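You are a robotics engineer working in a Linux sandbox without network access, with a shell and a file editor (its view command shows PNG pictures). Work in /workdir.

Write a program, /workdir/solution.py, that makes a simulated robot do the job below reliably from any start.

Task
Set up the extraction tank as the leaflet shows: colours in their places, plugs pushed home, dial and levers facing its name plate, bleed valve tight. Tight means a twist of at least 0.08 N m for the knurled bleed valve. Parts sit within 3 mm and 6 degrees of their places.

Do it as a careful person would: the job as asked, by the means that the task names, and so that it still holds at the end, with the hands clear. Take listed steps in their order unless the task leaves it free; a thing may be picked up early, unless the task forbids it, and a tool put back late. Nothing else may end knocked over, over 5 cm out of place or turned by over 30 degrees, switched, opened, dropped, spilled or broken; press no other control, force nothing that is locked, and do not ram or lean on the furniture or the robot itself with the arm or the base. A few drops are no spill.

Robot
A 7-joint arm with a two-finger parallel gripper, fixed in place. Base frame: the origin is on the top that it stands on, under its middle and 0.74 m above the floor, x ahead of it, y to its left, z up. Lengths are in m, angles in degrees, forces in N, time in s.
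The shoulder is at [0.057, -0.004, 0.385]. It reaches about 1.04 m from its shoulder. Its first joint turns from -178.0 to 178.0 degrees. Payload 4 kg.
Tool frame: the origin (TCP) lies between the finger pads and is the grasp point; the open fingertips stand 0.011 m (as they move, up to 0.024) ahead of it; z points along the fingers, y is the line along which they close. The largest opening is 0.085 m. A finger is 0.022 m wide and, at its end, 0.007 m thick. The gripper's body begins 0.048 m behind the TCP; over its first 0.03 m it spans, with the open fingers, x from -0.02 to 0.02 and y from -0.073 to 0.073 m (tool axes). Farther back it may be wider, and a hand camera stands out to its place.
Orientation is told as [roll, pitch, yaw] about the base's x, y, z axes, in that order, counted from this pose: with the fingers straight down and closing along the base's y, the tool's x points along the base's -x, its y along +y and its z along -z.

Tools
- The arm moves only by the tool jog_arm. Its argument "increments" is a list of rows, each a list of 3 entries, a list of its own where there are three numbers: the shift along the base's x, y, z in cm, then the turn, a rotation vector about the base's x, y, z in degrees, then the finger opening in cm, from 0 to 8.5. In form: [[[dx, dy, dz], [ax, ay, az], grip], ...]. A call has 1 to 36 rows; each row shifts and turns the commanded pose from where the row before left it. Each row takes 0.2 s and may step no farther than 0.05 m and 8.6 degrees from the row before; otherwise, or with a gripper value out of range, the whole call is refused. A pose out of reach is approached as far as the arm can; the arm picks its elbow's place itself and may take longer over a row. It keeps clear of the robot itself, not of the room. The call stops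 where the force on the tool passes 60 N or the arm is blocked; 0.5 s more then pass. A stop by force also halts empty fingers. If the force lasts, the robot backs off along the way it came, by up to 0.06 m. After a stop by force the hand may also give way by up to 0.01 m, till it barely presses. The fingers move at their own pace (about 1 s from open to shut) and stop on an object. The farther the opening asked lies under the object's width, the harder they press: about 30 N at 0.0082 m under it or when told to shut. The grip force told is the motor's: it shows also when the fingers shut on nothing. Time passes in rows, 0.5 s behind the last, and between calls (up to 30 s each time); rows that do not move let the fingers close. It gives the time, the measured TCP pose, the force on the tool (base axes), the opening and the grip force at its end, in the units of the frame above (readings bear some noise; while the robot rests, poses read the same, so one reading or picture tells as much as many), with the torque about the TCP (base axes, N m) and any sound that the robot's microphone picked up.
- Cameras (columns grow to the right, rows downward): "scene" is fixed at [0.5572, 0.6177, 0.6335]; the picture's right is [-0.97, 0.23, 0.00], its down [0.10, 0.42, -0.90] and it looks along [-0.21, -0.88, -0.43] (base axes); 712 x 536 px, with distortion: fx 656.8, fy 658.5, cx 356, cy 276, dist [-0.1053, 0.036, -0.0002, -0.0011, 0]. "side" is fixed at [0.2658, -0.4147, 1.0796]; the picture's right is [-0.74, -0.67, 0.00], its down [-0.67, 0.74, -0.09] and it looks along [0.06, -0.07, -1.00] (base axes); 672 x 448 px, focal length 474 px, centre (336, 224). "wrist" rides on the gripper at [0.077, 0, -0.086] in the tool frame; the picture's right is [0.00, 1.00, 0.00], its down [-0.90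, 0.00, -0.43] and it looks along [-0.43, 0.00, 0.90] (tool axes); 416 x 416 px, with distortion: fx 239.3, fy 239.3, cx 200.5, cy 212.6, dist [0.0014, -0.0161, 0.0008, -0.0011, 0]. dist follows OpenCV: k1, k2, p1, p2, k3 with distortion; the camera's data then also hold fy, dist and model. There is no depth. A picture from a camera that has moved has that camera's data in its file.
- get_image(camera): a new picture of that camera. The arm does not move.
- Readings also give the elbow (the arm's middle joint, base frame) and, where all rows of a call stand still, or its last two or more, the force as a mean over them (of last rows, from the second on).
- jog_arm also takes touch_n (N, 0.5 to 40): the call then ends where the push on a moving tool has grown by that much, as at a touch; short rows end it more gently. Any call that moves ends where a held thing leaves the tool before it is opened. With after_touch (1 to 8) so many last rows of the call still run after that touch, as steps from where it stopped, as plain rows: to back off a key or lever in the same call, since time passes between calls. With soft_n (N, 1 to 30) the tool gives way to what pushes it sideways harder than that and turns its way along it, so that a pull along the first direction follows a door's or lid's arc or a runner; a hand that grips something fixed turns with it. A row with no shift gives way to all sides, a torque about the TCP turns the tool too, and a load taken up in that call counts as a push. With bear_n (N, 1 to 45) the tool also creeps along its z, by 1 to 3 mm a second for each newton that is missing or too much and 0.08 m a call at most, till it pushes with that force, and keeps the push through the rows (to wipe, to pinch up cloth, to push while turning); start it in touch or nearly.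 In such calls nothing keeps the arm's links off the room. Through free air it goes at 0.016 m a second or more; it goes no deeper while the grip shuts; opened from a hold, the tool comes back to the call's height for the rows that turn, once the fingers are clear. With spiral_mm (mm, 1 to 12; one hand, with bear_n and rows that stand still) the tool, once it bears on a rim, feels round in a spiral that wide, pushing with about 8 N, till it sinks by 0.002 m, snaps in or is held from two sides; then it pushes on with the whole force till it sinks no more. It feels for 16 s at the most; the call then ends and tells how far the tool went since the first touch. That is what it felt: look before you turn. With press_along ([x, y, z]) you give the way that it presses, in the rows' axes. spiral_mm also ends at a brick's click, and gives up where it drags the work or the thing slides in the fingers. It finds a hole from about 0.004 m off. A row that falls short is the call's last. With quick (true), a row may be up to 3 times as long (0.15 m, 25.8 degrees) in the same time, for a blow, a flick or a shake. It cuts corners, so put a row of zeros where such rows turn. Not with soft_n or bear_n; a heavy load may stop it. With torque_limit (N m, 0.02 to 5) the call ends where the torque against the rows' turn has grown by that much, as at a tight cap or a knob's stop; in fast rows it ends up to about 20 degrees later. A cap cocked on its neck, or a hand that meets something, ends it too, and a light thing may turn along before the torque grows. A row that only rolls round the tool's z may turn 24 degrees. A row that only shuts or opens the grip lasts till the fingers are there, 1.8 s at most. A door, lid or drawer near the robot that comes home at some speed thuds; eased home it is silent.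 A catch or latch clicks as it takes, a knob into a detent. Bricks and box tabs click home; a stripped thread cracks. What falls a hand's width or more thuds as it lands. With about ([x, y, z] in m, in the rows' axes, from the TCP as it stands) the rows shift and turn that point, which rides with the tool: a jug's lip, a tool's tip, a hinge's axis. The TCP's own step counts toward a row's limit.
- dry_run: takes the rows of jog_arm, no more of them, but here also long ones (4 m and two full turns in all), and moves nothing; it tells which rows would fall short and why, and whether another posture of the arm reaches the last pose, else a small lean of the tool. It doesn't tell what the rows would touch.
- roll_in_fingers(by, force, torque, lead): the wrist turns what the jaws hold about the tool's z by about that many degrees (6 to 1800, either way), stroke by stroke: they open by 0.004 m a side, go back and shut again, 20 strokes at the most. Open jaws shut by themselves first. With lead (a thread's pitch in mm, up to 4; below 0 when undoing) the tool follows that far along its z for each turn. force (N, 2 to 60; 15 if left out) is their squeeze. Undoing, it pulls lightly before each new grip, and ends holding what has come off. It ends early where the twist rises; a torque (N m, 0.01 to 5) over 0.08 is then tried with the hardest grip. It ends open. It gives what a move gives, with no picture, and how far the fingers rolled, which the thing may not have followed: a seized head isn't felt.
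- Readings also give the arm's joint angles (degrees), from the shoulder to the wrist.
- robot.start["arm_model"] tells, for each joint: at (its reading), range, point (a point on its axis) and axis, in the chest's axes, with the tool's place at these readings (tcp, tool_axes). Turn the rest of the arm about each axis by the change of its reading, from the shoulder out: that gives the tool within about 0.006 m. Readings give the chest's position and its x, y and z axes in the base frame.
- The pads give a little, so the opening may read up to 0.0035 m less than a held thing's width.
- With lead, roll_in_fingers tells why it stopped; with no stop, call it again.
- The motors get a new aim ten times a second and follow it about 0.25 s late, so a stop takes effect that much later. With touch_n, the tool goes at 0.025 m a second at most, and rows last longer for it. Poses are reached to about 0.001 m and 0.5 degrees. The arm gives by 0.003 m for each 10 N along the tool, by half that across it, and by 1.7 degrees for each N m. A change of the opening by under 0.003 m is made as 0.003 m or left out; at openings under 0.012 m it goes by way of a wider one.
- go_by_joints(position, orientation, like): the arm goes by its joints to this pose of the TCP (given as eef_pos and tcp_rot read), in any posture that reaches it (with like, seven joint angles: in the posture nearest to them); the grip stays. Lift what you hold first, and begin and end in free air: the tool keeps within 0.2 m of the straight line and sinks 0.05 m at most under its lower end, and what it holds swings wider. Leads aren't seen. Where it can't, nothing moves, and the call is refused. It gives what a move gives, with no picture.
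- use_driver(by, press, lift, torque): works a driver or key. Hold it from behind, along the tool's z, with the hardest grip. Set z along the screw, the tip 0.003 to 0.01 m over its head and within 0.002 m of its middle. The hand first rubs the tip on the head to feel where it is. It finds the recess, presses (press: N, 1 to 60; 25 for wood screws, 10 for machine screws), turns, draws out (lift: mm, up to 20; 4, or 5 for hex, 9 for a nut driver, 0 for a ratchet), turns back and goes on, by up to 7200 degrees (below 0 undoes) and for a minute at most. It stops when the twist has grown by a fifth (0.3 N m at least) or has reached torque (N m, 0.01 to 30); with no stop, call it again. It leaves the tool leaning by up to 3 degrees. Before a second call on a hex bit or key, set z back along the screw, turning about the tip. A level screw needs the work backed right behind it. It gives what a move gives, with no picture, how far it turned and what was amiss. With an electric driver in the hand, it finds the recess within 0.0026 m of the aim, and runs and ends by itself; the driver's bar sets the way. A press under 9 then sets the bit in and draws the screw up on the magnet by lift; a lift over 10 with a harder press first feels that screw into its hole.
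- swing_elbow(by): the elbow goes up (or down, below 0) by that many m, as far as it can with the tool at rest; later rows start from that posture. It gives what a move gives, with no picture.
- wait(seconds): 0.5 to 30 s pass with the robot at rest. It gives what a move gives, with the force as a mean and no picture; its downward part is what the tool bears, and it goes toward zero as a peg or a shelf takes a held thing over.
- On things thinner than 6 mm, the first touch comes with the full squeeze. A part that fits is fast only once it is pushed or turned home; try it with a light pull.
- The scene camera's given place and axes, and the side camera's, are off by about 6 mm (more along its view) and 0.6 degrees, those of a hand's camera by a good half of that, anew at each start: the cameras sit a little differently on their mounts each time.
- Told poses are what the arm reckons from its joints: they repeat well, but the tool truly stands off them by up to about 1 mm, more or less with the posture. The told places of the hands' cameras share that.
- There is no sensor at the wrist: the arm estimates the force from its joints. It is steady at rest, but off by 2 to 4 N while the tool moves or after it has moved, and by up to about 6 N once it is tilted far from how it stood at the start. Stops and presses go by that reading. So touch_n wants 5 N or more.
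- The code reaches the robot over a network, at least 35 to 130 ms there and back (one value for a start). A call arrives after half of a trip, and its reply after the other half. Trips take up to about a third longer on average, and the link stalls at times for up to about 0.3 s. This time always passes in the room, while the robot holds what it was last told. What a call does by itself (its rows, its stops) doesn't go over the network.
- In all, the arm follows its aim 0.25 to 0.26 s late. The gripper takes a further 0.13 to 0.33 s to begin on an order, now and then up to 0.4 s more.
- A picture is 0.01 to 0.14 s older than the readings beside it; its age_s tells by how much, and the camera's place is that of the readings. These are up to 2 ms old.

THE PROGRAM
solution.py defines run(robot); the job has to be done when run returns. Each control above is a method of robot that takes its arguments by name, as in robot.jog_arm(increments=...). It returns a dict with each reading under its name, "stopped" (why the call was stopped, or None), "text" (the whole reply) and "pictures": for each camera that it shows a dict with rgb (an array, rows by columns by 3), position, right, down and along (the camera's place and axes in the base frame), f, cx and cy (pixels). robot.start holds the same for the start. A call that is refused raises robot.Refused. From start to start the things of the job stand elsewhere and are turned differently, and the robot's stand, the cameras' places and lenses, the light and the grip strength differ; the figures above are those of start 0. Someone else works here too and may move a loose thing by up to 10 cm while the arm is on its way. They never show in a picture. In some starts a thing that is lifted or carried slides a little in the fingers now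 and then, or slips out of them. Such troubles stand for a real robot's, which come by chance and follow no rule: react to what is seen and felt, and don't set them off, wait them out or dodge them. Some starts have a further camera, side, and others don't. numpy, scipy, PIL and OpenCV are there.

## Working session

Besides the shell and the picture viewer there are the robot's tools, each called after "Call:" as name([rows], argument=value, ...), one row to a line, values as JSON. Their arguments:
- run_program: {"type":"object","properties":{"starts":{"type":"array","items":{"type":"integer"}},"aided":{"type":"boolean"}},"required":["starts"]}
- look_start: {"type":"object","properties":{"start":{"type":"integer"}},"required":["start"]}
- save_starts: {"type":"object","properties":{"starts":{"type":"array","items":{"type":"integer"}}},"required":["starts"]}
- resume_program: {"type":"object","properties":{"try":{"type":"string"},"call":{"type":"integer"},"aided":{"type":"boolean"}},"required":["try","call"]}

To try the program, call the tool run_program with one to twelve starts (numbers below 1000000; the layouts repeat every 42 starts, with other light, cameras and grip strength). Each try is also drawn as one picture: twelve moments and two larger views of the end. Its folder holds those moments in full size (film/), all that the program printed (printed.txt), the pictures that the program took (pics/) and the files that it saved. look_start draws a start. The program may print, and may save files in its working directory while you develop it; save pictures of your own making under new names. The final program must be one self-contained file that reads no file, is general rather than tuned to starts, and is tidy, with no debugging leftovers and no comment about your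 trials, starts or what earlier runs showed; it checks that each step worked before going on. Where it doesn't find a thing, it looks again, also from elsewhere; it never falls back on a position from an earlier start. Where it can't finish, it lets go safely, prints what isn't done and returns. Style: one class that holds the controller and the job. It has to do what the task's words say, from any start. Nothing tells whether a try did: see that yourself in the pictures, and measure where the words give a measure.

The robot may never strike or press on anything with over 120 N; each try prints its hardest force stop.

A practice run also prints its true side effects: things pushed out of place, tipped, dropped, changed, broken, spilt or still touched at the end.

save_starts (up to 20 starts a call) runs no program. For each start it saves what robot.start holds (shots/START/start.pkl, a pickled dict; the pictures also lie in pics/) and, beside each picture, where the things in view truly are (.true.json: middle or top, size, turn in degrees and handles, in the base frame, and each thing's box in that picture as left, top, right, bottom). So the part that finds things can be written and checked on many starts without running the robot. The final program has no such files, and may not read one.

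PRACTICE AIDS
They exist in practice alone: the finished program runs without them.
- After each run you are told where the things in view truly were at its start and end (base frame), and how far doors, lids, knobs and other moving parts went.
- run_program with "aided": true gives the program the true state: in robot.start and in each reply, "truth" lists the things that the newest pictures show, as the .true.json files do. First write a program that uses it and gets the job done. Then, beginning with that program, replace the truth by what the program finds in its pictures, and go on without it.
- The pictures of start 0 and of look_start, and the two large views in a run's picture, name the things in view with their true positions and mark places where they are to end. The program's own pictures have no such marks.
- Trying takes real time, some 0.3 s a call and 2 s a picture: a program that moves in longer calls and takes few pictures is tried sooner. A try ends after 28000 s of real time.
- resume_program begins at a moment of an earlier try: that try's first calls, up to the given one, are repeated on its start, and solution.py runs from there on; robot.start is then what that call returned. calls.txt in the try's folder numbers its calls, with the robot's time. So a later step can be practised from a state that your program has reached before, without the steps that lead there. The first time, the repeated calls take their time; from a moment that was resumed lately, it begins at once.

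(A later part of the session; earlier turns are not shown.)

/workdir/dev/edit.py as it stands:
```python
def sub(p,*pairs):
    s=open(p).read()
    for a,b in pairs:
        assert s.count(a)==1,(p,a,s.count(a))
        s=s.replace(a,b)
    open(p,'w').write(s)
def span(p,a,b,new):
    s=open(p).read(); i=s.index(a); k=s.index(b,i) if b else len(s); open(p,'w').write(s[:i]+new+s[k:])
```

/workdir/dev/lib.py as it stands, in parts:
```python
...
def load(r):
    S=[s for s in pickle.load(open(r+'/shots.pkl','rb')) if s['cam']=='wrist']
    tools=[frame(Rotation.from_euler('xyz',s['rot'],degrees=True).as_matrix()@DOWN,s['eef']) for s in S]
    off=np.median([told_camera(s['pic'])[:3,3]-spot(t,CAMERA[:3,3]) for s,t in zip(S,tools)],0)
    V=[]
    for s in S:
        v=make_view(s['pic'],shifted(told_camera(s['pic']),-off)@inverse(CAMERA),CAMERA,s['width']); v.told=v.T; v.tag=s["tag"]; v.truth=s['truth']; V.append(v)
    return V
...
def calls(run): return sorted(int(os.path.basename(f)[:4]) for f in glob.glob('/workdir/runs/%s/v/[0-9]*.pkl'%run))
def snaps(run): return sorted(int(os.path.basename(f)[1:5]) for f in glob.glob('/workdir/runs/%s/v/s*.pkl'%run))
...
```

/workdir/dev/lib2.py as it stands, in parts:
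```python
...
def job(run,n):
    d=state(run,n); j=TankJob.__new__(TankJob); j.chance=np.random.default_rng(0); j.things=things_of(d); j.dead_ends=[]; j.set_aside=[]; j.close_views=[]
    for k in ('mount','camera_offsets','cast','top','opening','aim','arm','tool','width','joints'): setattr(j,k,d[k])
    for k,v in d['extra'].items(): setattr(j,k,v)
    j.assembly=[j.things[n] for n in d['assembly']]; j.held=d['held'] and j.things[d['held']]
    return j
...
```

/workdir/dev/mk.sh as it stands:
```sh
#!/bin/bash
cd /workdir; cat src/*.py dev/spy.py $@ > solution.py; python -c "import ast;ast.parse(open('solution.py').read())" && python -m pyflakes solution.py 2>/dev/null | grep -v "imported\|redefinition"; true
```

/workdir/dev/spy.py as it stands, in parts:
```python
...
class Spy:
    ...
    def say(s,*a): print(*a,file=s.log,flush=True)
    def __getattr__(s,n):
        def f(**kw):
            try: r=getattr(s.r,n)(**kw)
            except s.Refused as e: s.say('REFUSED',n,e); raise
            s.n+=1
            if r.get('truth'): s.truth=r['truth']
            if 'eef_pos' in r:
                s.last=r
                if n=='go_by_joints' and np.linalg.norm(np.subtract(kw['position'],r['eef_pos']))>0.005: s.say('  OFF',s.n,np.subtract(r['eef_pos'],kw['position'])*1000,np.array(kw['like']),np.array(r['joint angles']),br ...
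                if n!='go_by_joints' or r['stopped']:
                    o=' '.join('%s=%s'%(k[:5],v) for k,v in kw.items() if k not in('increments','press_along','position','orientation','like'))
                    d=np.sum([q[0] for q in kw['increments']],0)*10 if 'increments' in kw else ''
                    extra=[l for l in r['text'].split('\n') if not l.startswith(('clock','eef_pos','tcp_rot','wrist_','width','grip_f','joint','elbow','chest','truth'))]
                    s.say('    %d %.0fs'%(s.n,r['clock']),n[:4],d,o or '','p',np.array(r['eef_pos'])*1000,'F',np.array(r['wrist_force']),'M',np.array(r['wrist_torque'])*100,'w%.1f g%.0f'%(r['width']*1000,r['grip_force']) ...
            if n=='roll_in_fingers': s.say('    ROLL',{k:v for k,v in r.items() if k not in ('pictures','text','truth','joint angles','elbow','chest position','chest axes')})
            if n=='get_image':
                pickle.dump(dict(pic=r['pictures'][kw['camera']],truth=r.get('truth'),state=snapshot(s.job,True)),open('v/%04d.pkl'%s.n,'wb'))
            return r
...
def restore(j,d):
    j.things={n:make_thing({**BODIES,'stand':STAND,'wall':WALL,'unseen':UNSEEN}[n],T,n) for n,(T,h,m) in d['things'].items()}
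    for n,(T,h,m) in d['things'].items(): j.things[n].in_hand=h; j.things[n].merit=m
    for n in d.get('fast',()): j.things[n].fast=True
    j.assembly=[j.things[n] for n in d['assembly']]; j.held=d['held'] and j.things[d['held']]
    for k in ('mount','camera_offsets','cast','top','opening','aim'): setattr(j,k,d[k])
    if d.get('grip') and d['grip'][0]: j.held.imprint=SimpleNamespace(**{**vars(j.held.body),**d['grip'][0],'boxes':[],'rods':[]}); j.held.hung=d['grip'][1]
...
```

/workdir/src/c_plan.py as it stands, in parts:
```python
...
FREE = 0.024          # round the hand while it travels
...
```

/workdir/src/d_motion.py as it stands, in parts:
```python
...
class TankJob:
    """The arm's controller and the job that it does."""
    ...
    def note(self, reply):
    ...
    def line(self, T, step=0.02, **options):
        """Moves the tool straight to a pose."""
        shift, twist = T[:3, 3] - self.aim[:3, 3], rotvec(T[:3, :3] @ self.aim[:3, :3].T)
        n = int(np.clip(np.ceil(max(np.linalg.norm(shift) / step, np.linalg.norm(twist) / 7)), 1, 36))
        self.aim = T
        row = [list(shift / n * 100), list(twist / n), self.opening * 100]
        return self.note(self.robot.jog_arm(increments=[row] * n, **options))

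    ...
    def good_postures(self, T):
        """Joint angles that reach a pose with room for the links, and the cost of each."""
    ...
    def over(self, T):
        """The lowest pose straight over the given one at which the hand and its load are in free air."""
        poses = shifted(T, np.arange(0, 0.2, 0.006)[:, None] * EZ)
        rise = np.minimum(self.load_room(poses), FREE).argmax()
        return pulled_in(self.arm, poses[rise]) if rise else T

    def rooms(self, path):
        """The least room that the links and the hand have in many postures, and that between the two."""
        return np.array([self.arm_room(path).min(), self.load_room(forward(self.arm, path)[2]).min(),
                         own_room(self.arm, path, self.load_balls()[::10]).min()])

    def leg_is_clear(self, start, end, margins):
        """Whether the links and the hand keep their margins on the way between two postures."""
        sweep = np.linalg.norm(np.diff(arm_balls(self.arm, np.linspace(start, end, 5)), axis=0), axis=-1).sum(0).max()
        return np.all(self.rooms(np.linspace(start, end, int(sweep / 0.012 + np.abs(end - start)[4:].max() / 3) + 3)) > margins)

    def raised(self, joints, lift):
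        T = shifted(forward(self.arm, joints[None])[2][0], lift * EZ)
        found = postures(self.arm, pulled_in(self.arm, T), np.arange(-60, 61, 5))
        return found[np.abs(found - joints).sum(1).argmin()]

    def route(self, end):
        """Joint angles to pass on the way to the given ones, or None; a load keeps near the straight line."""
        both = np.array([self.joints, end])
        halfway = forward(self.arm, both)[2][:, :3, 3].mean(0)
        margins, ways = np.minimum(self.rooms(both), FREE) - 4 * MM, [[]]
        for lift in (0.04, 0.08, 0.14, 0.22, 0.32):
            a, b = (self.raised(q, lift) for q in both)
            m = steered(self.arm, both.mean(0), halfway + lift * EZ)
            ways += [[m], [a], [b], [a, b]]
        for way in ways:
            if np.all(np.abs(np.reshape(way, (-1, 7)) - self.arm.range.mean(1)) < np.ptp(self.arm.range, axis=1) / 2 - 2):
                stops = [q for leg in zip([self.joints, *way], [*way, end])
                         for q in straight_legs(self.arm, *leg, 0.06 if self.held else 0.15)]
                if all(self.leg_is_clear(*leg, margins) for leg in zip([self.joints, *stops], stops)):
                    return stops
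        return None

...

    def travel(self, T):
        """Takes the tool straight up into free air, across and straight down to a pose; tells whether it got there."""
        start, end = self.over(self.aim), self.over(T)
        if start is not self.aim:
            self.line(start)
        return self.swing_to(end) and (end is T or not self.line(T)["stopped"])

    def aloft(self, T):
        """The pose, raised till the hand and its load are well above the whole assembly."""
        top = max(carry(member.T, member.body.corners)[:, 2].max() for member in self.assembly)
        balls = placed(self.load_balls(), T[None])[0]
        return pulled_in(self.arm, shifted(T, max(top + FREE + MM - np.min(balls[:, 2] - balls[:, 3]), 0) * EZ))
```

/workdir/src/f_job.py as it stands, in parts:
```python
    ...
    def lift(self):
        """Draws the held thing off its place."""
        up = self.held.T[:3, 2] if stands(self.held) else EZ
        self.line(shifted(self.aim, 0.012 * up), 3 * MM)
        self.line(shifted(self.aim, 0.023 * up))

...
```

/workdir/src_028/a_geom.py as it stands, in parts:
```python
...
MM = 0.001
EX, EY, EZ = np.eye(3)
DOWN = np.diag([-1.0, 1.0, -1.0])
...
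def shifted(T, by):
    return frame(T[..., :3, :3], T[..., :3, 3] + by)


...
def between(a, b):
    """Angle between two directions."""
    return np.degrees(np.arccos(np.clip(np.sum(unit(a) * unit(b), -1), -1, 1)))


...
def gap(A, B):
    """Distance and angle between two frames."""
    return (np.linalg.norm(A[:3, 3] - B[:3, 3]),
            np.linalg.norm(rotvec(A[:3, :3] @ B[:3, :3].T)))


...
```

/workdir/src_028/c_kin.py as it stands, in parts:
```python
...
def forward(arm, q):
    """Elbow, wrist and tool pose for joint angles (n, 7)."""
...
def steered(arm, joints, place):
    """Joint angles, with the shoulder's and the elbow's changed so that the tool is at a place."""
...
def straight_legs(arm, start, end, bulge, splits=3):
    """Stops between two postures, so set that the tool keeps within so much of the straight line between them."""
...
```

```bash
cd /workdir && cat > /tmp/a.py <<'E'
exec(open('/workdir/dev/lib2.py').read())
import re
np.set_printoptions(precision=0)
for r in sorted(glob.glob('runs/02[89]*')+glob.glob('runs/030*')):
    run=os.path.basename(r); L=open(r+'/log.txt').read().split('\n'); C=calls(run); done=set()
    for i,l in enumerate(L):
        if l.startswith('REFUSED'):
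            k=i+1; steps=[]
            while re.match(r'    \d+ \d+s jog',L[k]): steps.append(L[k]); k+=1
            if not steps: print(run,'no steps'); continue
            n=int(steps[0].split()[0]); a=max(c for c in C if c<n); b=min(c for c in C if c>n)
            S=[pickle.load(open('/workdir/runs/%s/v/%04d.pkl'%(run,c),'rb'))['state'] for c in (a,b)]
            print(run,n,len(steps),S[0]['held'],S[0]['joints'],S[1]['joints'],'REACH'*any('out of reach' in s for s in steps))
E
python /tmp/a.py
```

```text
028_start11 217 10 lid [-31.  85.  -0.  19.   8.  64. 149.] [-33.  68.  19.  39. -33.  76. -81.] 
028_start11 227 11 lid [-31.  85.  -0.  19.   8.  64. 149.] [-33.  68.  19.  39. -33.  76. -81.] 
028_start4 58 11 rack [ -22.   86.    0.   23.  -24.   48. -131.] [-38.  58. -14. 101. 116.  19.  56.] 
028_start9 199 23 lid [ 20.  83.   2.  24.  10.  56. 144.] [  22.   56.    1.   68.  -22.   44. -120.] 
028_start9 609 5 yellow cartridge [ 59.  55.  -5. 140. 140.  28. 154.] [  6.  68.  -1.  57. -67.  92. -53.] 
028_start9 662 4 blue cartridge [ 34.  60.  -3. 139. 153.  46. -13.] [  17.   70.   30.   50.  105. -108.  -48.] 
028_start9 666 7 blue cartridge [ 34.  60.  -3. 139. 153.  46. -13.] [  17.   70.   30.   50.  105. -108.  -48.] 
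028_start9 673 12 blue cartridge [ 34.  60.  -3. 139. 153.  46. -13.] [  17.   70.   30.   50.  105. -108.  -48.] 
028_start9 685 16 blue cartridge [ 34.  60.  -3. 139. 153.  46. -13.] [  17.   70.   30.   50.  105. -108.  -48.] 
029_start61 227 7 gauge [ 84.  65. -11. 111.  53.  52.  -4.] [ 70.  43.  16. 134. 129.  36. 175.] 
029_start61 234 7 gauge [ 84.  65. -11. 111.  53.  52.  -4.] [ 70.  43.  16. 134. 129.  36. 175.] 
029_start62 655 28 blue cartridge [-115.   73.   24.  135. -106.   73. -156.] [-100.   65.    0.   40.  -38.   97.  -58.] 
029_start72 530 11 red cartridge [ 23.  63. -35. 140. 144.  37.  74.] [  84.   78.   13.   83.   28.   83. -159.] 
029_start72 541 11 red cartridge [ 23.  63. -35. 140. 144.  37.  74.] [  84.   78.   13.   83.   28.   83. -159.] 
029_start73 259 10 lid [-20.  86.   3.  18.  10.  61. 138.] [-20.  64.  19.  50. -40.  68. -86.] 
029_start73 269 10 lid [-20.  86.   3.  18.  10.  61. 138.] [-20.  64.  19.  50. -40.  68. -86.] 
029_start73 704 22 blue cartridge [ -19.   60.    2.   28.   -2.   92. -155.] [-16.  48. -37.  80.  64.  61.  83.] 
030_start71 354 10 stopcock 2 [ 31.  55.   6. 112.  43.  21. -53.] [ 53.  83.  -0. 119.  88.  74. 157.] 
030_start76 547 4 red cartridge [  31.   57.   24.  141. -144.   38.  145.] [ 7. 61.  1. 83. 53. 92. 30.] 
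030_start76 551 7 red cartridge [  31.   57.   24.  141. -144.   38.  145.] [ 7. 61.  1. 83. 53. 92. 30.] 
030_start76 558 12 red cartridge [  31.   57.   24.  141. -144.   38.  145.] [ 7. 61.  1. 83. 53. 92. 30.] REACH
030_start76 570 17 red cartridge [  31.   57.   24.  141. -144.   38.  145.] [ 7. 61.  1. 83. 53. 92. 30.] 
030_start77 118 5 red tube [ 82.  60.  -2. 135. 112.  36. 160.] [ 16.  76.   0.  63. -23.  96. -17.] 
030_start77 610 14 yellow cartridge [  36.   67.   33.  141. -150.   62.  148.] [  7.  52.   9.  88. -78.  68. -45.] 
030_start82 549 4 red cartridge [   5.   58.    5.  136. -138.   40.   14.] [  4.  61. -25.  81. -98. -86.  39.] 
030_start82 553 7 red cartridge [   5.   58.    5.  136. -138.   40.   14.] [  4.  61. -25.  81. -98. -86.  39.] 
030_start82 560 12 red cartridge [   5.   58.    5.  136. -138.   40.   14.] [  4.  61. -25.  81. -98. -86.  39.] 
030_start82 572 16 red cartridge [   5.   58.    5.  136. -138.   40.   14.] [  4.  61. -25.  81. -98. -86.  39.] 
```

```bash
cd /workdir && grep -B8 -A16 "^REFUSED" runs/030_start77/log.txt | head -28 | cut -c1-130; sed -n 108,130p runs/030_start77/calls.txt | tr '\n' ';'; echo; grep -B6 -A13 "^REFUSED" runs/028_start4/log.txt | head -24 | cut -c1-130;  sed -n 50,72p runs/028_start4/calls.txt | tr '\n' ';'; python - <<'E'
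exec(open('/workdir/dev/lib2.py').read())
print(job('030_start77',snaps('030_start77')[1]).arm, snaps('030_start77')[:12],snaps('028_start4')[:8])
E
```

```text
    110 290s jog_ [  0.    1.3 -34. ]  p [243.9 261.8  42.8] F [-1.  -0.4  2. ] M [15. -1. 13.] w25.8 g0 
    111 292s jog_ [  0.   0. -15.] touch=10 p [244.4 262.6  27.9] F [ 0.1 -0.6  5.1] M [ 25. -16.   8.] w25.8 g0 
    112 294s jog_ [0. 0. 0.]  p [243.6 263.5  28.2] F [-2.   1.2  5.3] M [ 29. -31.   7.] w17.5 g32 mF: [-1.39, 0.43, 5.35]
  grip 113 66 err [ 0.3  1.2 -0.1] tilt 89/90 yaw -89.9/-90.0
 take True
    114 295s jog_ [ 0.  0. 12.]  p [243.7 262.5  39.3] F [-0.5  0.4 -1.9] M [  2. -23.  -8.] w17.5 g32 
    115 296s jog_ [ 0.  0. 23.]  p [244.  261.6  62.7] F [-2.3  0.  -0.9] M [ 11. -39.  -3.] w17.5 g33 
    116 297s jog_ [ 0.  0. 30.]  p [244.4 261.7  92.8] F [-0.2  0.9 -0.5] M [ -9.  -3. -18.] w17.5 g32 
REFUSED go_by_joints it found no way there; nothing moved
    118 303s jog_ [19.7  1.7 29.3]  p [300.6 251.1 233.6] F [-1.2 -0.1 -0.1] M [ 10. -25.   7.] w17.5 g32 
    119 304s jog_ [12.2 -2.9 27.9]  p [313.1 248.5 261.6] F [0.3 1.7 0.3] M [  6.  -9. -24.] w17.5 g33 
    120 305s jog_ [ 5.4 -5.2 26.4]  p [318.3 243.  287.8] F [-1.6  1.1 -0.1] M [ -3. -23.   0.] w17.5 g32 
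    121 307s jog_ [-1.3 -4.6 25.6]  p [317.4 238.9 313.2] F [-0.3 -0.6  0. ] M [ 9. -6. -4.] w17.5 g32 
    123 313s jog_ [ 0.  0. -6.]  p [389.6 216.7  86.3] F [1.1 2.2 0.8] M [-7. 24. 34.] w17.5 g32 
  load 124 0.40 slid [0. 0. 0.] [0. 0. 0.] err [-2.   0.1  1.8] tilt 0/1 yaw -100.0/178.0
  touch_up board [-0.7  0. ] sup 0.29 err [ 0.4  0.2 -0. ] tilt 0/0 yaw 179.9/-180.0
SNAP 124 lower cpu 184
  goal [388.8 216.8  52. ]
    125 315s jog_ [-0.6  0.1 -4. ]  p [388.8 216.5  82.1] F [ 2.7  2.2 -0.4] M [ 7. 48. 39.] w17.5 g32 
    126 316s jog_ [-0.   0.3 -2. ]  p [388.2 217.5  80. ] F [ 3.9  1.6 -0.1] M [ 5. 47. 31.] w17.5 g32 
    127 319s jog_ [  0.   0. -30.] touch=8 p [388.7 217.   49.9] F [ 3.4  2.3 -0.3] M [-2. 41. 44.] w17.5 g32 
  peck -2.1
    128 321s jog_ [0. 0. 0.]  p [388.7 217.   49.9] F [ 3.5  2.5 -0.3] M [-3. 41. 45.] w24.3 g0 mF: [3.44, 2.37, -0.37]
    129 322s jog_ [ 0.  0. 10.]  p [389.  217.   59.6] F [ 3.2  2.  -3. ] M [ 4. 76. 36.] w24.3 g0 
    130 323s jog_ [ 0.  0. 40.]  p [388.3 216.6 100.1] F [ 2.5  2.8 -2.4] M [-1. 68. 45.] w24.3 g0 
--
    603 1314s jog_ [  0.1   0.2 -35. ]  p [457.3 101.8  41.4] F [-2.3  0.5  0.6] M [ -2. -21. -18.] w27.4 g0 
    604 1316s jog_ [  0.   0. -15.] touch=10 p [458.  102.1  27.2] F [-2.1  1.4  3.1] M [ -9. -15. -20.] w27.4 g0 
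108 287.0 s get_image;109 289.2 s jog_arm;110 290.2 s jog_arm;111 292.3 s jog_arm;112 293.7 s jog_arm;113 293.7 s get_image;114 295.3 s jog_arm;115 296.3 s jog_arm;116 297.4 s jog_arm;117 301.2 s go_by_joints;118 302.6 s jog_arm;119 304.0 s jog_arm;120 305.3 s jog_arm;121 306.9 s jog_arm;122 312.4 s go_by_joints;123 313.2 s jog_arm;124 313.3 s get_image;125 314.9 s jog_arm;126 315.7 s jog_arm;127 319.2 s jog_arm;128 320.7 s jog_arm;129 321.8 s jog_arm;130 322.8 s jog_arm;
    52 161s jog_ [  0.   0. -15.] touch=10 p [ 876.9 -229.1   39.8] F [ 2.4 -1.2  0.1] M [13. 45. 26.] w40.2 g0 
    53 162s jog_ [0. 0. 0.]  p [ 876.9 -229.2   39.9] F [ 2.5 -1.3  0.3] M [13. 44. 27.] w32.0 g32 mF: [2.41, -1.25, 0.24]
  grip 54 199 err [-0.6 -0.4  0. ] tilt 0/0 yaw -165.7/-166.0
 take True
    55 164s jog_ [-0.1  0.  12. ]  p [ 877.2 -228.8   52.7] F [ 2.2  0.3 -0.1] M [-11.  45.   2.] w32.0 g32 
    56 165s jog_ [-0.2  0.  23. ]  p [ 876.1 -229.2   75.3] F [ 2.7  0.3 -3.1] M [-9. 36.  7.] w32.0 g32 
REFUSED go_by_joints it found no way there; nothing moved
    58 168s jog_ [-17.4 -13.6  -7.5]  p [ 858.4 -243.9  148.4] F [ 3.7 -0.5 -0.6] M [ 8. 64. 16.] w32.0 g33 
    59 169s jog_ [-17.7 -10.   -9.1]  p [ 840.3 -254.6  140.6] F [ 0.6  0.5 -1.6] M [-23.  11.  -2.] w32.0 g32 
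    60 170s jog_ [-16.9  -9.6  -3.7]  p [ 823.9 -263.4  135.4] F [ 0.9 -0.5  0.3] M [ 2. 26.  8.] w32.0 g33 
    61 172s jog_ [-16.5  -8.1  -1.9]  p [ 807.2 -271.3  134.7] F [ 2.8 -0.4 -2.6] M [-2. 31.  8.] w32.0 g32 
    62 173s jog_ [-15.9  -6.6  -0.3]  p [ 791.3 -278.9  134.5] F [ 0.4 -0.9 -1.1] M [ 8. 11. 10.] w32.0 g33 
    63 174s jog_ [-15.   -4.9   1.1]  p [ 776.5 -283.8  136. ] F [ 1.5  0.5 -1.2] M [-16.  10.  -4.] w32.0 g32 
    64 175s jog_ [-14.   -3.2   2.3]  p [ 761.9 -286.1  137.7] F [ 2.2 -0.7 -0.8] M [ 9. 38. -3.] w32.0 g33 
    65 176s jog_ [-12.9  -1.4   3.2]  p [ 749.2 -287.8  141.3] F [ 2.  -1.4 -1.4] M [21. 22. -3.] w32.0 g32 
    66 178s jog_ [-11.8   0.5   4. ]  p [ 737.5 -287.6  144.9] F [ 1.7 -0.1 -2.1] M [-8. 18. -7.] w32.0 g33 
    67 179s jog_ [-10.8   2.6   4.5]  p [ 726.9 -284.8  150. ] F [ 4.2  0.6 -0.3] M [  1.  57. -27.] w32.0 g33 
    70 190s jog_ [ 0.  0. -6.]  p [ 578.4 -338.7   54.5] F [ 1.9 -0.5 -0.9] M [-10.  21.   6.] w32.0 g32 
  load 71 0.70 slid [0. 0. 0.] [0. 0. 0.] err [-1.1  0.7  0.5] tilt 0/0 yaw 134.2/134.0
SNAP 71 lower cpu 144
50 158.0 s jog_arm;51 158.9 s jog_arm;52 161.1 s jog_arm;53 162.5 s jog_arm;54 162.6 s get_image;55 164.2 s jog_arm;56 165.2 s jog_arm;57 166.5 s go_by_joints;58 167.9 s jog_arm;59 169.1 s jog_arm;60 170.5 s jog_arm;61 171.7 s jog_arm;62 172.9 s jog_arm;63 174.0 s jog_arm;64 175.2 s jog_arm;65 176.4 s jog_arm;66 177.6 s jog_arm;67 178.7 s jog_arm;68 187.3 s go_by_joints;69 189.6 s go_by_joints;70 190.4 s jog_arm;71 190.5 s get_image;72 191.5 s jog_arm;namespace(shoulder=array([ 0.06  , -0.0001,  0.3848]), upper=np.float64(0.4207926), fore=np.float64(0.31439733), hand=np.float64(0.30950099), range=array([[-175.,  175.],
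       [-126.,  126.],
       [-175.,  175.],
       [   2.,  145.],
       [-175.,  175.],
       [-117.,  117.],
       [-175.,  175.]])) [19, 25, 44, 51, 70, 94, 99, 124, 131, 150, 157, 163] [19, 25, 29, 43, 71, 78, 98, 105]
```

```bash
cd /workdir && cat > /tmp/probe.py <<'E'

def run(robot):
    RUN,N,M='030_start77',113,124
    spy=Spy(robot,N); last=pickle.load(open('/workdir/runs/%s/v/s%04d.pkl'%(RUN,M),'rb')); d=pickle.load(open('/workdir/runs/%s/v/%04d.pkl'%(RUN,N),'rb'))['state']
    j=TankJob.__new__(TankJob); j.robot=spy; spy.job=j; j.arm=last['arm']; j.chance=np.random.default_rng(0); d['top']=last['top']; restore(j,d); j.dead_ends=[]; j.force=0; j.note(robot.start)
    def go(q,like=True):
        T=forward(j.arm,np.array(q)[None])[2][0]; a=Rotation.from_matrix(T[:3,:3]@DOWN).as_euler('xyz',degrees=True)
        q0=j.joints; P=forward(j.arm,np.linspace(q0,q,21))[2]; line=np.linspace(P[0,:3,3],P[-1,:3,3],21)
        info='%s -> %s bulge %.0f sink %.0f tilt %.0f..%.0f..%.0f turn %.0f'%(q0.round(),np.round(q),np.linalg.norm(P[:,:3,3]-line,axis=1).max()*1000,(line[:,2].min()-P[:,2,3].min())*1000,between(P[0,:3,2],-EZ),between(P[:,:3,2],-EZ).max(),between(P[-1,:3,2],-EZ),gap(P[0],P[-1])[1])
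        try:
            r=robot.go_by_joints(position=list(T[:3,3]),orientation=list(a),**({'like':list(q)} if like else {})); j.aim=T; j.note(r); print('OK ',info,j.joints.round()); return True
        except robot.Refused as e: print('REF',info,like); return False
    j.lift(); T=shifted(last['tool'],0.006*EZ); s=j.over(j.aim); j.line(s)
    ends,costs=j.good_postures(T); end=ends[np.argmin(costs+0.15*np.abs(ends-j.joints).max(1))]; stops=j.route(end); print(np.round(stops))
    for q in stops:
        q0=j.joints
        if not go(q):
            for f in (0.75,0.5,0.25,0.1):
                if go(q0+f*(q-q0)): go(q0)
            for k in range(7):
                z=q0.copy(); z[k]=q[k]
                if forward(j.arm,z[None])[2][0,2,3]>0.15 and go(z): go(q0)
            if go(q,False): go(q0)
            break
E
dev/mk.sh /tmp/probe.py
```

```text
(no output)
```

Call:
resume_program(try="030_start77", call=113)

```text
start 77: the program ran to its end; ended at 341 s after 27 calls; force stops 0; side effects: ex tube0 is still touched; picture: runs/031_start77/film.png
truly, at the start (base frame, m): extraction tank middle [0.617, 0.295, 0.036], turned -67.0 degrees; white tube rack middle [0.86, 0.371, 0.021], turned 15.0 degrees; teal tank lid middle [0.898, 0.21, 0.021], turned -180.0 degrees; red collection tube middle [0.26, 0.26, 0.009], turned -90.0 degrees; yellow collection tube middle [0.275, 0.435, 0.025], turned 85.0 degrees; blue collection tube middle [0.367, 0.145, 0.009], turned 2.0 degrees; vacuum gauge middle [0.403, 0.442, 0.013], turned -113.0 degrees; knurled bleed valve middle [0.33, 0.39, 0.024], turned 180.0 degrees; white stopcock middle [0.42, 0.324, 0.029], turned 0.0 degrees; red sorbent cartridge middle [0.224, 0.2, 0.01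], turned 9.0 degrees; white stopcock middle [0.37, 0.324, 0.029], turned 0.0 degrees; yellow sorbent cartridge middle [0.448, 0.099, 0.01], turned 107.0 degrees; white stopcock middle [0.248, 0.335, 0.006], turned -1.0 degrees; blue sorbent cartridge middle [0.321, 0.451, 0.01], turned 90.0 degrees; leaflet middle [0.522, -0.095, 0.133], turned 162.0 degrees; cartridge board middle [0.37, 0.305, 0.012], turned 180.0 degrees
truly, at the end (base frame, m): extraction tank middle [0.617, 0.295, 0.036], turned -68.0 degrees; white tube rack middle [0.617, 0.297, 0.025], turned -68.0 degrees; teal tank lid middle [0.898, 0.21, 0.021], turned -180.0 degrees; red collection tube middle [0.298, 0.24, 0.188], turned 40.0 degrees; yellow collection tube middle [0.275, 0.435, 0.025], turned 85.0 degrees; blue collection tube middle [0.367, 0.145, 0.009], turned 2.0 degrees; vacuum gauge middle [0.403, 0.442, 0.013], turned -113.0 degrees; knurled bleed valve middle [0.33, 0.39, 0.024], turned -180.0 degrees; white stopcock middle [0.42, 0.324, 0.029], turned 0.0 degrees; red sorbent cartridge middle [0.224, 0.2, 0.01], turned 9.0 degrees; white stopcock middle [0.37, 0.324, 0.029], turned 0.0 degrees; yellow sorbent cartridge middle [0.448, 0.099, 0.01], turned 107.0 degrees; white stopcock middle [0.248, 0.335, 0.006], turned -1.0 degrees; blue sorbent cartridge middle [0.321, 0.451, 0.01], turned 90.0 degrees; cartridge board middle [0.37, 0.305, 0.012], turned -180.0 degrees; leaflet middle [0.522, -0.095, 0.133], turned 162.0 degrees
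.  68.  45. 121.]
OK  [ 88.  30.   4. 135.  68.  45. 121.] -> [ 92.  32.   6. 136.  70.  42. 127.] bulge 0 sink 0 tilt 43..43..43 turn 10 [ 91.  32.   5. 136.  70.  43. 127.]
OK  [ 91.  32.   5. 136.  70.  43. 127.] -> [ 78.  32.   6. 136.  70.  42. 127.] bulge 2 sink 0 tilt 43..43..43 turn 14 [ 79.  32.   8. 137.  70.  41. 127.]
OK  [ 79.  32.   8. 137.  70.  41. 127.] -> [ 92.  32.   6. 136.  70.  42. 127.] bulge 3 sink 0 tilt 42..43..43 turn 14 [ 91.  32.   5. 136.  70.  43. 127.]
REF [ 91.  32.   5. 136.  70.  43. 127.] -> [ 92.  16.   6. 136.  70.  42. 127.] bulge 3 sink 0 tilt 43..43..42 turn 16 True
OK  [ 91.  32.   5. 136.  70.  43. 127.] -> [ 92.  32.   6. 136.  70.  42. 127.] bulge 0 sink 0 tilt 43..43..43 turn 0 [ 90.  32.   5. 137.  71.  42. 127.]
OK  [ 90.  32.   5. 137.  71.  42. 127.] -> [ 92.  32.   6. 136.  70.  42. 127.] bulge 0 sink 0 tilt 43..43..43 turn 0 [ 90.  32.   5. 136.  70.  43. 126.]
OK  [ 90.  32.   5. 136.  70.  43. 126.] -> [ 92.  32.   6. 119.  70.  42. 127.] bulge 7 sink 0 tilt 43..44..44 turn 18 [ 89.  32.   3. 119.  71.  44. 127.]
OK  [ 89.  32.   3. 119.  71.  44. 127.] -> [ 92.  32.   6. 136.  70.  42. 127.] bulge 7 sink 0 tilt 44..44..43 turn 17 [ 91.  32.   5. 137.  71.  42. 126.]
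OK  [ 91.  32.   5. 137.  71.  42. 126.] -> [ 92.  32.   6. 136.  39.  42. 127.] bulge 8 sink 0 tilt 43..43..36 turn 31 [ 88.  32.   2. 136.  41.  43. 125.]
OK  [ 88.  32.   2. 136.  41.  43. 125.] -> [ 92.  32.   6. 136.  70.  42. 127.] bulge 7 sink 0 tilt 36..43..43 turn 31 [ 91.  32.   6. 136.  70.  42. 127.]
OK  [ 91.  32.   6. 136.  70.  42. 127.] -> [ 92.  32.   6. 136.  70.  59. 127.] bulge 3 sink 0 tilt 42..59..59 turn 17 [ 92.  32.   7. 137.  70.  58. 127.]
OK  [ 92.  32.   7. 137.  70.  58. 127.] -> [ 92.  32.   6. 136.  70.  42. 127.] bulge 3 sink 0 tilt 59..59..43 turn 17 [ 91.  32.   5. 137.  71.  43. 126.]
OK  [ 91.  32.   5. 137.  71.  43. 126.] -> [ 92.  32.   6. 136.  70.  42.  79.] bulge 0 sink 0 tilt 43..43..43 turn 48 [ 90.  32.   4. 137.  71.  43.  78.]
OK  [ 90.  32.   4. 137.  71.  43.  78.] -> [ 92.  32.   6. 136.  70.  42. 127.] bulge 0 sink 0 tilt 43..43..43 turn 48 [ 90.  32.   5. 137.  71.  43. 126.]
OK  [ 90.  32.   5. 137.  71.  43. 126.] -> [ 78.  16.   6. 119.  39.  59.  79.] bulge 14 sink 0 tilt 43..43..35 turn 100 [ 59.  17. -17. 118.  44.  64.  73.]
OK  [ 59.  17. -17. 118.  44.  64.  73.] -> [ 92.  32.   6. 136.  70.  42. 127.] bulge 13 sink 0 tilt 35..43..43 turn 100 [ 90.  32.   5. 136.  70.  42. 127.]
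```

```bash
cd /workdir && head -14 runs/031_start77/printed.txt | cut -c1-220
```

```text
[[ 94.  33.  10. 137.  70.  40. 127.]
 [ 78.  16.   6. 119.  39.  59.  79.]
 [ 16.  75.  -0.  64. -23.  96. -17.]]
OK  [ 94.  47.  13. 138. 100.  21. 175.] -> [ 94.  33.  10. 137.  70.  40. 127.] bulge 17 sink 0 tilt 30..43..43 turn 82 [ 92.  32.   6. 136.  70.  42. 127.]
REF [ 92.  32.   6. 136.  70.  42. 127.] -> [ 78.  16.   6. 119.  39.  59.  79.] bulge 14 sink 0 tilt 43..43..35 turn 100 True
REF [ 92.  32.   6. 136.  70.  42. 127.] -> [ 81.  20.   6. 123.  47.  55.  91.] bulge 9 sink 0 tilt 43..43..39 turn 76 True
OK  [ 92.  32.   6. 136.  70.  42. 127.] -> [ 85.  24.   6. 128.  55.  50. 103.] bulge 4 sink 0 tilt 43..43..42 turn 51 [ 82.  24.   3. 128.  55.  51. 102.]
OK  [ 82.  24.   3. 128.  55.  51. 102.] -> [ 92.  32.   6. 136.  70.  42. 127.] bulge 4 sink 0 tilt 42..43..43 turn 51 [ 90.  32.   4. 137.  71.  43. 126.]
OK  [ 90.  32.   4. 137.  71.  43. 126.] -> [ 88.  28.   6. 132.  62.  46. 115.] bulge 1 sink 0 tilt 43..43..43 turn 26 [ 88.  28.   7. 132.  62.  46. 115.]
OK  [ 88.  28.   7. 132.  62.  46. 115.] -> [ 92.  32.   6. 136.  70.  42. 127.] bulge 1 sink 0 tilt 43..43..43 turn 26 [ 90.  32.   5. 136.  70.  43. 127.]
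OK  [ 90.  32.   5. 136.  70.  43. 127.] -> [ 90.  31.   6. 135.  67.  44. 122.] bulge 0 sink 0 tilt 43..43..43 turn 10 [ 88.  30.   4. 135.  68.  45. 121.]
OK  [ 88.  30.   4. 135.  68.  45. 121.] -> [ 92.  32.   6. 136.  70.  42. 127.] bulge 0 sink 0 tilt 43..43..43 turn 10 [ 91.  32.   5. 136.  70.  43. 127.]
OK  [ 91.  32.   5. 136.  70.  43. 127.] -> [ 78.  32.   6. 136.  70.  42. 127.] bulge 2 sink 0 tilt 43..43..43 turn 14 [ 79.  32.   8. 137.  70.  41. 127.]
OK  [ 79.  32.   8. 137.  70.  41. 127.] -> [ 92.  32.   6. 136.  70.  42. 127.] bulge 3 sink 0 tilt 42..43..43 turn 14 [ 91.  32.   5. 136.  70.  43. 127.]
```

```bash
cd /workdir && python - <<'E'
exec(open('dev/edit.py').read())
span('src/d_motion.py','    def route(self, end):','    def travel(self, T):','''    def route(self, end, barred):
        """Joint angles to pass on the way to the given ones, none near a barred one; a load keeps near the straight line."""
        both = np.array([self.joints, end])
        halfway = forward(self.arm, both)[2][:, :3, 3].mean(0)
        margins, ways = np.minimum(self.rooms(both), FREE) - 4 * MM, [[]]
        for lift in (0.04, 0.08, 0.14, 0.22, 0.32):
            a, b = (self.raised(q, lift) for q in both)
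            m = steered(self.arm, both.mean(0), halfway + lift * EZ)
            ways += [[m], [a], [b], [a, b]]
        for way in ways:
            if np.all(np.abs(np.reshape(way, (-1, 7)) - self.arm.range.mean(1)) < np.ptp(self.arm.range, axis=1) / 2 - 2):
                stops = [q for leg in zip([self.joints, *way], [*way, end])
                         for q in straight_legs(self.arm, *leg, 0.06 if self.held else 0.15)]
                if all(np.abs(q - other).max() > 8 for q in stops for other in barred) and all(
                        self.leg_is_clear(*leg, margins) for leg in zip([self.joints, *stops], stops)):
                    return stops
        return None

    def swing_leg(self, T, joints):
        """Goes by the joints to a pose; tells whether the robot did so."""
        angles = Rotation.from_matrix(T[:3, :3] @ DOWN).as_euler("xyz", degrees=True)
        try:
            reply = self.robot.go_by_joints(position=list(T[:3, 3]), orientation=list(angles), like=list(joints))
        except self.robot.Refused:
            return False
        self.aim = T
        self.note(reply)
        if not reply["stopped"] and 5 * MM < gap(self.tool, T)[0] < 0.04:
            self.line(T)
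        return not self.reply["stopped"] and gap(self.tool, T)[0] < 0.02

    def swing_to(self, T):
        """Takes the tool to a pose in free air, by other ways where the robot won't take one; tells whether it got there."""
        (ends, costs), barred = self.good_postures(T), []
        while len(barred) < 12:
            order = np.argsort(costs + 0.15 * np.abs(ends - self.joints).max(1))[:4 + len(barred)]
            stops = next(filter(None, (self.route(end, barred) for end in ends[order])), None)
            if not stops:
                break
            poses = [*forward(self.arm, np.array(stops))[2][:-1], T]
            barred.append(next((q for pose, q in zip(poses, stops) if not self.swing_leg(pose, q)), None))
            if barred[-1] is None or self.reply["stopped"]:
                return barred[-1] is None
        return False

''')
sub('dev/spy.py',("s.say('REFUSED',n,e); raise","s.say('REFUSED',n,np.round(s.last['joint angles']),np.round(kw.get('like',0))); raise"))
E
cat > /tmp/probe.py <<'E'

def run(robot):
    import glob
    for RUN,N,M in (('028_start4',54,71),('028_start11',0,217),('029_start61',0,227),('030_start76',542,588),('029_start73',0,259),('030_start71',0,354),('028_start9',0,199)):
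        C=sorted(int(os.path.basename(f)[:4]) for f in glob.glob('/workdir/runs/%s/v/[0-9]*.pkl'%RUN))
        N=max(c for c in C if c<M-(M in(71,588))); M=min(c for c in C if c>N)
        d=pickle.load(open('/workdir/runs/%s/v/%04d.pkl'%(RUN,N),'rb'))['state']
        if np.abs(d['joints']-robot.start['joint angles']).max()<1: break
    spy=Spy(robot,N); last=pickle.load(open(sorted(glob.glob('/workdir/runs/%s/v/s*.pkl'%RUN))[-1],'rb'))
    T=pickle.load(open('/workdir/runs/%s/v/%04d.pkl'%(RUN,M),'rb'))['state']['tool']
    j=TankJob.__new__(TankJob); j.robot=spy; spy.job=j; j.arm=last['arm']; j.chance=np.random.default_rng(0); d['top']=last['top']; restore(j,d); j.dead_ends=[]; j.force=0; j.note(robot.start)
    f=TankJob.swing_leg
    def leg(j,T,q):
        q0=j.joints; ok=f(j,T,q); P=forward(j.arm,np.linspace(q0,q,21))[2]; line=np.linspace(P[0,:3,3],P[-1,:3,3],21)
        print('OK ' if ok else 'REF',q0.round().astype(int),q.round().astype(int),'b%.0f s%.0f t%.0f'%(np.linalg.norm(P[:,:3,3]-line,axis=1).max()*1000,(line[:,2].min()-P[:,2,3].min())*1000,between(P[:,:3,2],-EZ).max())); return ok
    TankJob.swing_leg=leg
    j.lift()
    if RUN!='028_start4': j.line(j.aloft(j.aim))
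    print(RUN,j.travel(T))
E
dev/mk.sh /tmp/probe.py; python - <<'E'
exec(open('/workdir/dev/lib.py').read())
for RUN,M in (('028_start11',217),('029_start61',227),('029_start73',259),('030_start71',354),('028_start9',199)): print(RUN,max(c for c in calls(RUN) if c<M))
E
```

```text
028_start11 213
029_start61 223
029_start73 255
030_start71 349
028_start9 195
```

Call:
resume_program(try="028_start4", call=54)

```text
start 4: the program ran to its end; ended at 180 s after 20 calls; force stops 0; side effects: ex rack is still touched; picture: runs/032_start4/film.png
truly, at the start (base frame, m): extraction tank middle [0.616, -0.149, 0.036], turned 6.0 degrees; white tube rack middle [0.892, -0.253, 0.021], turned -145.0 degrees; teal tank lid middle [0.761, -0.384, 0.021], turned 108.0 degrees; red collection tube middle [0.417, -0.035, 0.031], turned 135.0 degrees; yellow collection tube middle [0.364, -0.072, 0.009], turned 137.0 degrees; blue collection tube middle [0.373, 0.056, 0.025], turned 79.0 degrees; vacuum gauge middle [0.566, 0.057, 0.043], turned 135.0 degrees; knurled bleed valve middle [0.509, 0.113, 0.024], turned 135.0 degrees; white stopcock middle [0.439, -0.018, 0.027], turned -132.0 degrees; red sorbent cartridge middle [0.319, -0.054, 0.01], turned -102.0 degrees; white stopcock middle [0.342, 0.034, 0.006], turned 40.0 degrees; yellow sorbent cartridge middle [0.415, -0.097, 0.014], turned -33.0 degrees; white stopcock middle [0.444, 0.117, 0.008], turned 124.0 degrees; blue sorbent cartridge middle [0.465, 0.167, 0.01], turned 123.0 degrees; leaflet middle [0.383, -0.365, 0.133], turned 133.0 degrees
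truly, at the end (base frame, m): extraction tank middle [0.616, -0.149, 0.036], turned 6.0 degrees; white tube rack middle [0.581, -0.34, 0.035], turned 134.0 degrees; teal tank lid middle [0.761, -0.384, 0.021], turned 108.0 degrees; red collection tube middle [0.417, -0.035, 0.031], turned 135.0 degrees; yellow collection tube middle [0.364, -0.072, 0.009], turned 137.0 degrees; blue collection tube middle [0.373, 0.056, 0.025], turned 79.0 degrees; vacuum gauge middle [0.566, 0.057, 0.043], turned 135.0 degrees; knurled bleed valve middle [0.509, 0.113, 0.024], turned 135.0 degrees; white stopcock middle [0.439, -0.018, 0.027], turned -132.0 degrees; red sorbent cartridge middle [0.319, -0.054, 0.01], turned -102.0 degrees; white stopcock middle [0.342, 0.034, 0.006], turned 40.0 degrees; yellow sorbent cartridge middle [0.415, -0.097, 0.014], turned -33.0 degrees; white stopcock middle [0.444, 0.117, 0.008], turned 124.0 degrees; blue sorbent cartridge middle [0.465, 0.167, 0.01], turned 123.0 degrees; leaflet middle [0.383, -0.365, 0.133], turned 133.0 degrees; lid board middle [0.803, -0.3, 0.003], turned 135.0 degrees
OK  [ -22   82    1   26  -24   49 -132] [ -22   76    0   26  -21   55 -135] b1 s0 t30
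REF [ -22   76    2   26  -24   55 -134] [-21  57  -7  68  31  36 -24] b28 s15 t30
REF [ -22   76    2   26  -24   55 -134] [-18  58  -6  70  45  37 -38] b39 s23 t30
REF [ -22   76    2   26  -24   55 -134] [-18  48  -6  75  45  37 -38] b35 s0 t35
REF [ -22   76    2   26  -24   55 -134] [-24  55  -7  67  18  38 -12] b20 s2 t30
OK  [ -22   76    2   26  -24   55 -134] [ -21   62    5   21  -23   74 -141] b8 s0 t30
REF [ -22   61    4   22  -22   73 -141] [-14  53  -4  70  45  47 -41] b45 s0 t34
REF [ -22   61    4   22  -22   73 -141] [-14  45  -5  73  46  46 -41] b44 s1 t37
REF [ -22   61    4   22  -22   73 -141] [-18  48  -5  69  31  45 -27] b31 s0 t30
REF [ -22   61    4   22  -22   73 -141] [-22  45  -6  67  19  47 -15] b23 s0 t30
REF [ -22   61    4   22  -22   73 -141] [-14  33  -5  74  46  46 -41] b40 s3 t45
REF [ -22   61    4   22  -22   73 -141] [-26  43  -7  64   9  51  -5] b18 s0 t30
OK  [ -22   61    4   22  -22   73 -141] [ -21   47    6   21  -22   88 -145] b6 s0 t30
REF [ -22   47    4   21  -21   87 -145] [-25  34  -6  65   9  58  -7] b19 s0 t30
OK  [ -22   47    4   21  -21   87 -145] [ -22   41   26   80  -61   57 -129] b37 s0 t37
OK  [ -23   41   25   80  -60   57 -130] [  -1   62   47  102 -101   27 -113] b48 s0 t37
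OK  [  -1   59   45  103 -100   24 -113] [  -2   66   44  101 -111   26 -105] b1 s0 t30
028_start4 True
```

```bash
cd /workdir && sed -i 's/while len(barred) < 12:/while len(barred) < 30:/' src/d_motion.py && dev/mk.sh /tmp/probe.py
```

```text
(no output)
```

Call:
resume_program(try="030_start76", call=542)

```text
start 76: the program ran to its end; ended at 1348 s after 21 calls; force stops 0; side effects: ex column0 is still touched; picture: runs/033_start76/film.png
truly, at the start (base frame, m): extraction tank middle [0.511, -0.195, 0.036], turned 30.0 degrees; white tube rack middle [0.818, -0.356, 0.021], turned 44.0 degrees; teal tank lid middle [0.698, -0.47, 0.021], turned 128.0 degrees; red collection tube middle [0.348, -0.106, 0.031], turned 135.0 degrees; yellow collection tube middle [0.237, -0.091, 0.025], turned 94.0 degrees; blue collection tube middle [0.383, -0.141, 0.031], turned 135.0 degrees; vacuum gauge middle [0.296, -0.146, 0.011], turned 153.0 degrees; knurled bleed valve middle [0.44, 0.042, 0.024], turned 135.0 degrees; white stopcock middle [0.457, -0.068, 0.029], turned -45.0 degrees; red sorbent cartridge middle [0.412, 0.105, 0.01], turned 99.0 degrees; white stopcock middle [0.52, 0.038, 0.006], turned 23.0 degrees; yellow sorbent cartridge middle [0.423, -0.101, 0.047], turned 135.0 degrees; white stopcock middle [0.333, -0.18, 0.006], turned -178.0 degrees; blue sorbent cartridge middle [0.245, 0.056, 0.01], turned 133.0 degrees; cartridge board middle [0.408, -0.046, 0.012], turned 135.0 degrees; leaflet middle [0.364, -0.406, 0.133], turned 135.0 degrees
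truly, at the end (base frame, m): extraction tank middle [0.511, -0.195, 0.036], turned 30.0 degrees; white tube rack middle [0.51, -0.195, 0.025], turned 30.0 degrees; teal tank lid middle [0.512, -0.194, 0.08], turned 30.0 degrees; red collection tube middle [0.47, -0.218, 0.039], turned 137.0 degrees; yellow collection tube middle [0.51, -0.195, 0.039], turned 84.0 degrees; blue collection tube middle [0.549, -0.172, 0.039], turned 141.0 degrees; vacuum gauge middle [0.438, -0.199, 0.118], turned 30.0 degrees; knurled bleed valve middle [0.552, -0.132, 0.099], turned 135.0 degrees; white stopcock middle [0.514, -0.199, 0.104], turned 30.0 degrees; red sorbent cartridge middle [0.471, -0.217, 0.22], turned 77.0 degrees; white stopcock middle [0.554, -0.176, 0.103], turned 30.0 degrees; yellow sorbent cartridge middle [0.423, -0.102, 0.047], turned 134.0 degrees; white stopcock middle [0.475, -0.222, 0.104], turned 28.0 degrees; blue sorbent cartridge middle [0.245, 0.056, 0.01], turned 133.0 degrees; leaflet middle [0.364, -0.406, 0.133], turned 135.0 degrees; cartridge board middle [0.408, -0.047, 0.012], turned 134.0 degrees
OK  [ -16   22  -37  136 -133  -14  136] [ -35   20  -60  133 -140  -25  142] b2 s0 t16
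REF [ -33   22  -57  131 -139  -25  142] [-48  17 -45 141 -92   4 114] b32 s0 t31
OK  [ -33   22  -57  131 -139  -25  142] [ -47   21  -75  127 -144  -35  146] b1 s0 t16
REF [ -46   25  -75  126 -139  -37  142] [-53  11 -57 141 -94  -3 117] b34 s0 t33
OK  [ -46   25  -75  126 -139  -37  142] [ -55   27  -89  122 -140  -47  142] b2 s0 t16
OK  [ -51   30  -87  120 -136  -49  140] [-55   6 -67 141 -91 -12 114] b37 s0 t36
REF [-55  10 -67 140 -90 -15 114] [-67  20 -45 130 -43  23  86] b38 s0 t38
OK  [-55  10 -67 140 -90 -15 114] [ -81   18 -103  135 -111  -30  135] b7 s0 t36
REF [ -75   20  -96  133 -108  -30  135] [-85  14 -77 139 -70   1 109] b24 s0 t42
OK  [ -75   20  -96  133 -108  -30  135] [ -80   29 -111  128 -114  -46  140] b3 s0 t36
OK  [ -76   30 -105  127 -111  -45  140] [-82   3 -83 140 -72 -11 112] b29 s0 t46
REF [-66   5 -66 138 -71 -11 113] [-79  21 -55 125 -30  24  85] b31 s0 t44
REF [-66   5 -66 138 -71 -11 113] [-68   8 -49 130 -40  15  92] b18 s0 t44
OK  [-66   5 -66 138 -71 -11 113] [-87 -15 -70 133 -66  16 107] b10 s0 t45
OK  [-89 -12 -72 132 -60  14 104] [-79  18 -52 119 -36  36  88] b22 s0 t44
OK  [-77  20 -50 118 -35  36  88] [-55  26 -35 101  -6  55  69] b12 s0 t39
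OK  [-54  27 -34 100  -6  54  69] [-23  35 -17  87  23  74  49] b18 s3 t20
OK  [-24  36 -19  86  25  75  48] [ 7 61  0 83 53 93 30] b34 s11 t72
030_start76 True
```

Call:
resume_program(try="028_start11", call=213)

```text
start 11: the program ran to its end; ended at 537 s after 32 calls; force stops 0; side effects: ex lid is still touched; picture: runs/034_start11/film.png
truly, at the start (base frame, m): extraction tank middle [0.585, -0.312, 0.036], turned -130.0 degrees; white tube rack middle [0.861, -0.387, 0.021], turned 121.0 degrees; teal tank lid middle [0.723, -0.447, 0.021], turned 120.0 degrees; red collection tube middle [0.331, -0.183, 0.009], turned 130.0 degrees; yellow collection tube middle [0.263, -0.104, 0.025], turned -142.0 degrees; blue collection tube middle [0.327, -0.083, 0.031], turned 146.0 degrees; vacuum gauge middle [0.535, -0.059, 0.043], turned 132.0 degrees; knurled bleed valve middle [0.482, 0.001, 0.024], turned 132.0 degrees; white stopcock middle [0.359, -0.209, 0.006], turned 175.0 degrees; red sorbent cartridge middle [0.297, -0.165, 0.01], turned 86.0 degrees; white stopcock middle [0.412, 0.016, 0.006], turned 132.0 degrees; yellow sorbent cartridge middle [0.458, -0.142, 0.047], turned 132.0 degrees; white stopcock middle [0.382, -0.01, 0.006], turned -56.0 degrees; blue sorbent cartridge middle [0.456, 0.047, 0.014], turned 114.0 degrees; cartridge board middle [0.445, -0.086, 0.012], turned 132.0 degrees
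truly, at the end (base frame, m): extraction tank middle [0.585, -0.312, 0.036], turned -130.0 degrees; white tube rack middle [0.584, -0.311, 0.025], turned 50.0 degrees; teal tank lid middle [0.654, -0.368, 0.123], turned -130.0 degrees; red collection tube middle [0.613, -0.276, 0.039], turned -169.0 degrees; yellow collection tube middle [0.583, -0.311, 0.039], turned -150.0 degrees; blue collection tube middle [0.554, -0.347, 0.039], turned 137.0 degrees; vacuum gauge middle [0.535, -0.059, 0.043], turned 132.0 degrees; knurled bleed valve middle [0.482, 0.001, 0.024], turned 132.0 degrees; white stopcock middle [0.359, -0.209, 0.006], turned 175.0 degrees; red sorbent cartridge middle [0.297, -0.165, 0.01], turned 86.0 degrees; white stopcock middle [0.412, 0.016, 0.006], turned 132.0 degrees; yellow sorbent cartridge middle [0.458, -0.142, 0.047], turned 132.0 degrees; white stopcock middle [0.382, -0.01, 0.006], turned -56.0 degrees; blue sorbent cartridge middle [0.456, 0.047, 0.014], turned 114.0 degrees; lid board middle [0.771, -0.419, 0.003], turned 120.0 degrees; leaflet middle [0.317, -0.487, 0.133], turned 139.0 degrees
REF [-31  78  -1  19   9  70 150] [-35  68   0  32  -3  72  31] b2 s0 t15
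OK  [-31  78  -1  19   9  70 150] [-31  74   0  21   8  72 150] b0 s0 t15
REF [-31  74  -1  21   9  72 150] [-39  66   0  36 -15  78 -88] b8 s0 t15
OK  [-31  74  -1  21   9  72 150] [-31  71   0  21   7  75 150] b0 s0 t15
REF [-32  71  -1  21   9  75 150] [-42  68 -13  39  -3  73 -92] b11 s0 t15
REF [-32  71  -1  21   9  75 150] [-35  68  13  39 -27  75 -83] b11 s0 t15
REF [-32  71  -1  21   9  75 150] [-38  65 -14  33  10  74  27] b4 s0 t15
OK  [-32  71  -1  21   9  75 150] [-31  68   0  21   7  78 151] b0 s0 t15
REF [-32  68  -2  21   9  78 151] [-46  69 -27  39  11  73 -97] b17 s0 t15
REF [-32  68  -2  21   9  78 151] [-31  69  27  39 -40  78 -78] b20 s0 t15
REF [-32  68  -2  21   9  78 151] [-28  72  42  39 -55  82 -75] b34 s0 t15
REF [-32  68  -2  21   9  78 151] [ -50   72  -42   39   26   75 -102] b27 s0 t15
REF [-32  68  -2  21   9  78 151] [-25  75  58  39 -69  87 -72] b50 s5 t15
REF [-32  68  -2  21   9  78 151] [-41  65 -30  31  25  78  22] b9 s4 t15
OK  [-32  68  -2  21   9  78 151] [-31  65   0  21   7  81 151] b0 s0 t15
REF [-32  65  -2  21   9  81 151] [ -53   75  -58   39   41   78 -107] b38 s1 t15
OK  [-32  65  -2  21   9  81 151] [-21  52   2  67  45  42 138] b24 s0 t40
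OK  [-21  52   3  68  44  42 138] [-27  47   6  90  81   3 124] b36 s0 t46
REF [-28  47   4  90  82   4 124] [-38  53   9  79 117 -36 111] b33 s0 t44
OK  [-28  47   4  90  82   4 124] [-39  44 -14  89  73  15 140] b3 s0 t43
REF [-39  44 -14  88  74  15 140] [-45  50  -1  84 113 -30 119] b42 s0 t48
OK  [-39  44 -14  88  74  15 140] [-40  41 -15  86  57  18 157] b2 s0 t43
REF [-40  41 -16  86  58  18 156] [-45  48  -1  87 105 -29 127] b52 s0 t51
REF [-40  41 -16  86  58  18 156] [-46  35  -2  90 105 -28 127] b52 s0 t57
REF [-40  41 -16  86  58  18 156] [-44  40  -8  94  82 -10 140] b16 s0 t50
OK  [-40  41 -16  86  58  18 156] [-43  29  -9  94  82  -5 141] b16 s0 t58
OK  [-42  29  -8  94  83  -5 140] [-46  23  -2  87 105 -28 127] b15 s0 t66
OK  [-45  23  -1  86 106 -29 126] [-44  41   6  72 129 -52 112] b16 s0 t66
OK  [-43  41   8  72 127 -52 113] [-35  68  13  39 153 -75  97] b14 s0 t43
028_start11 True
```

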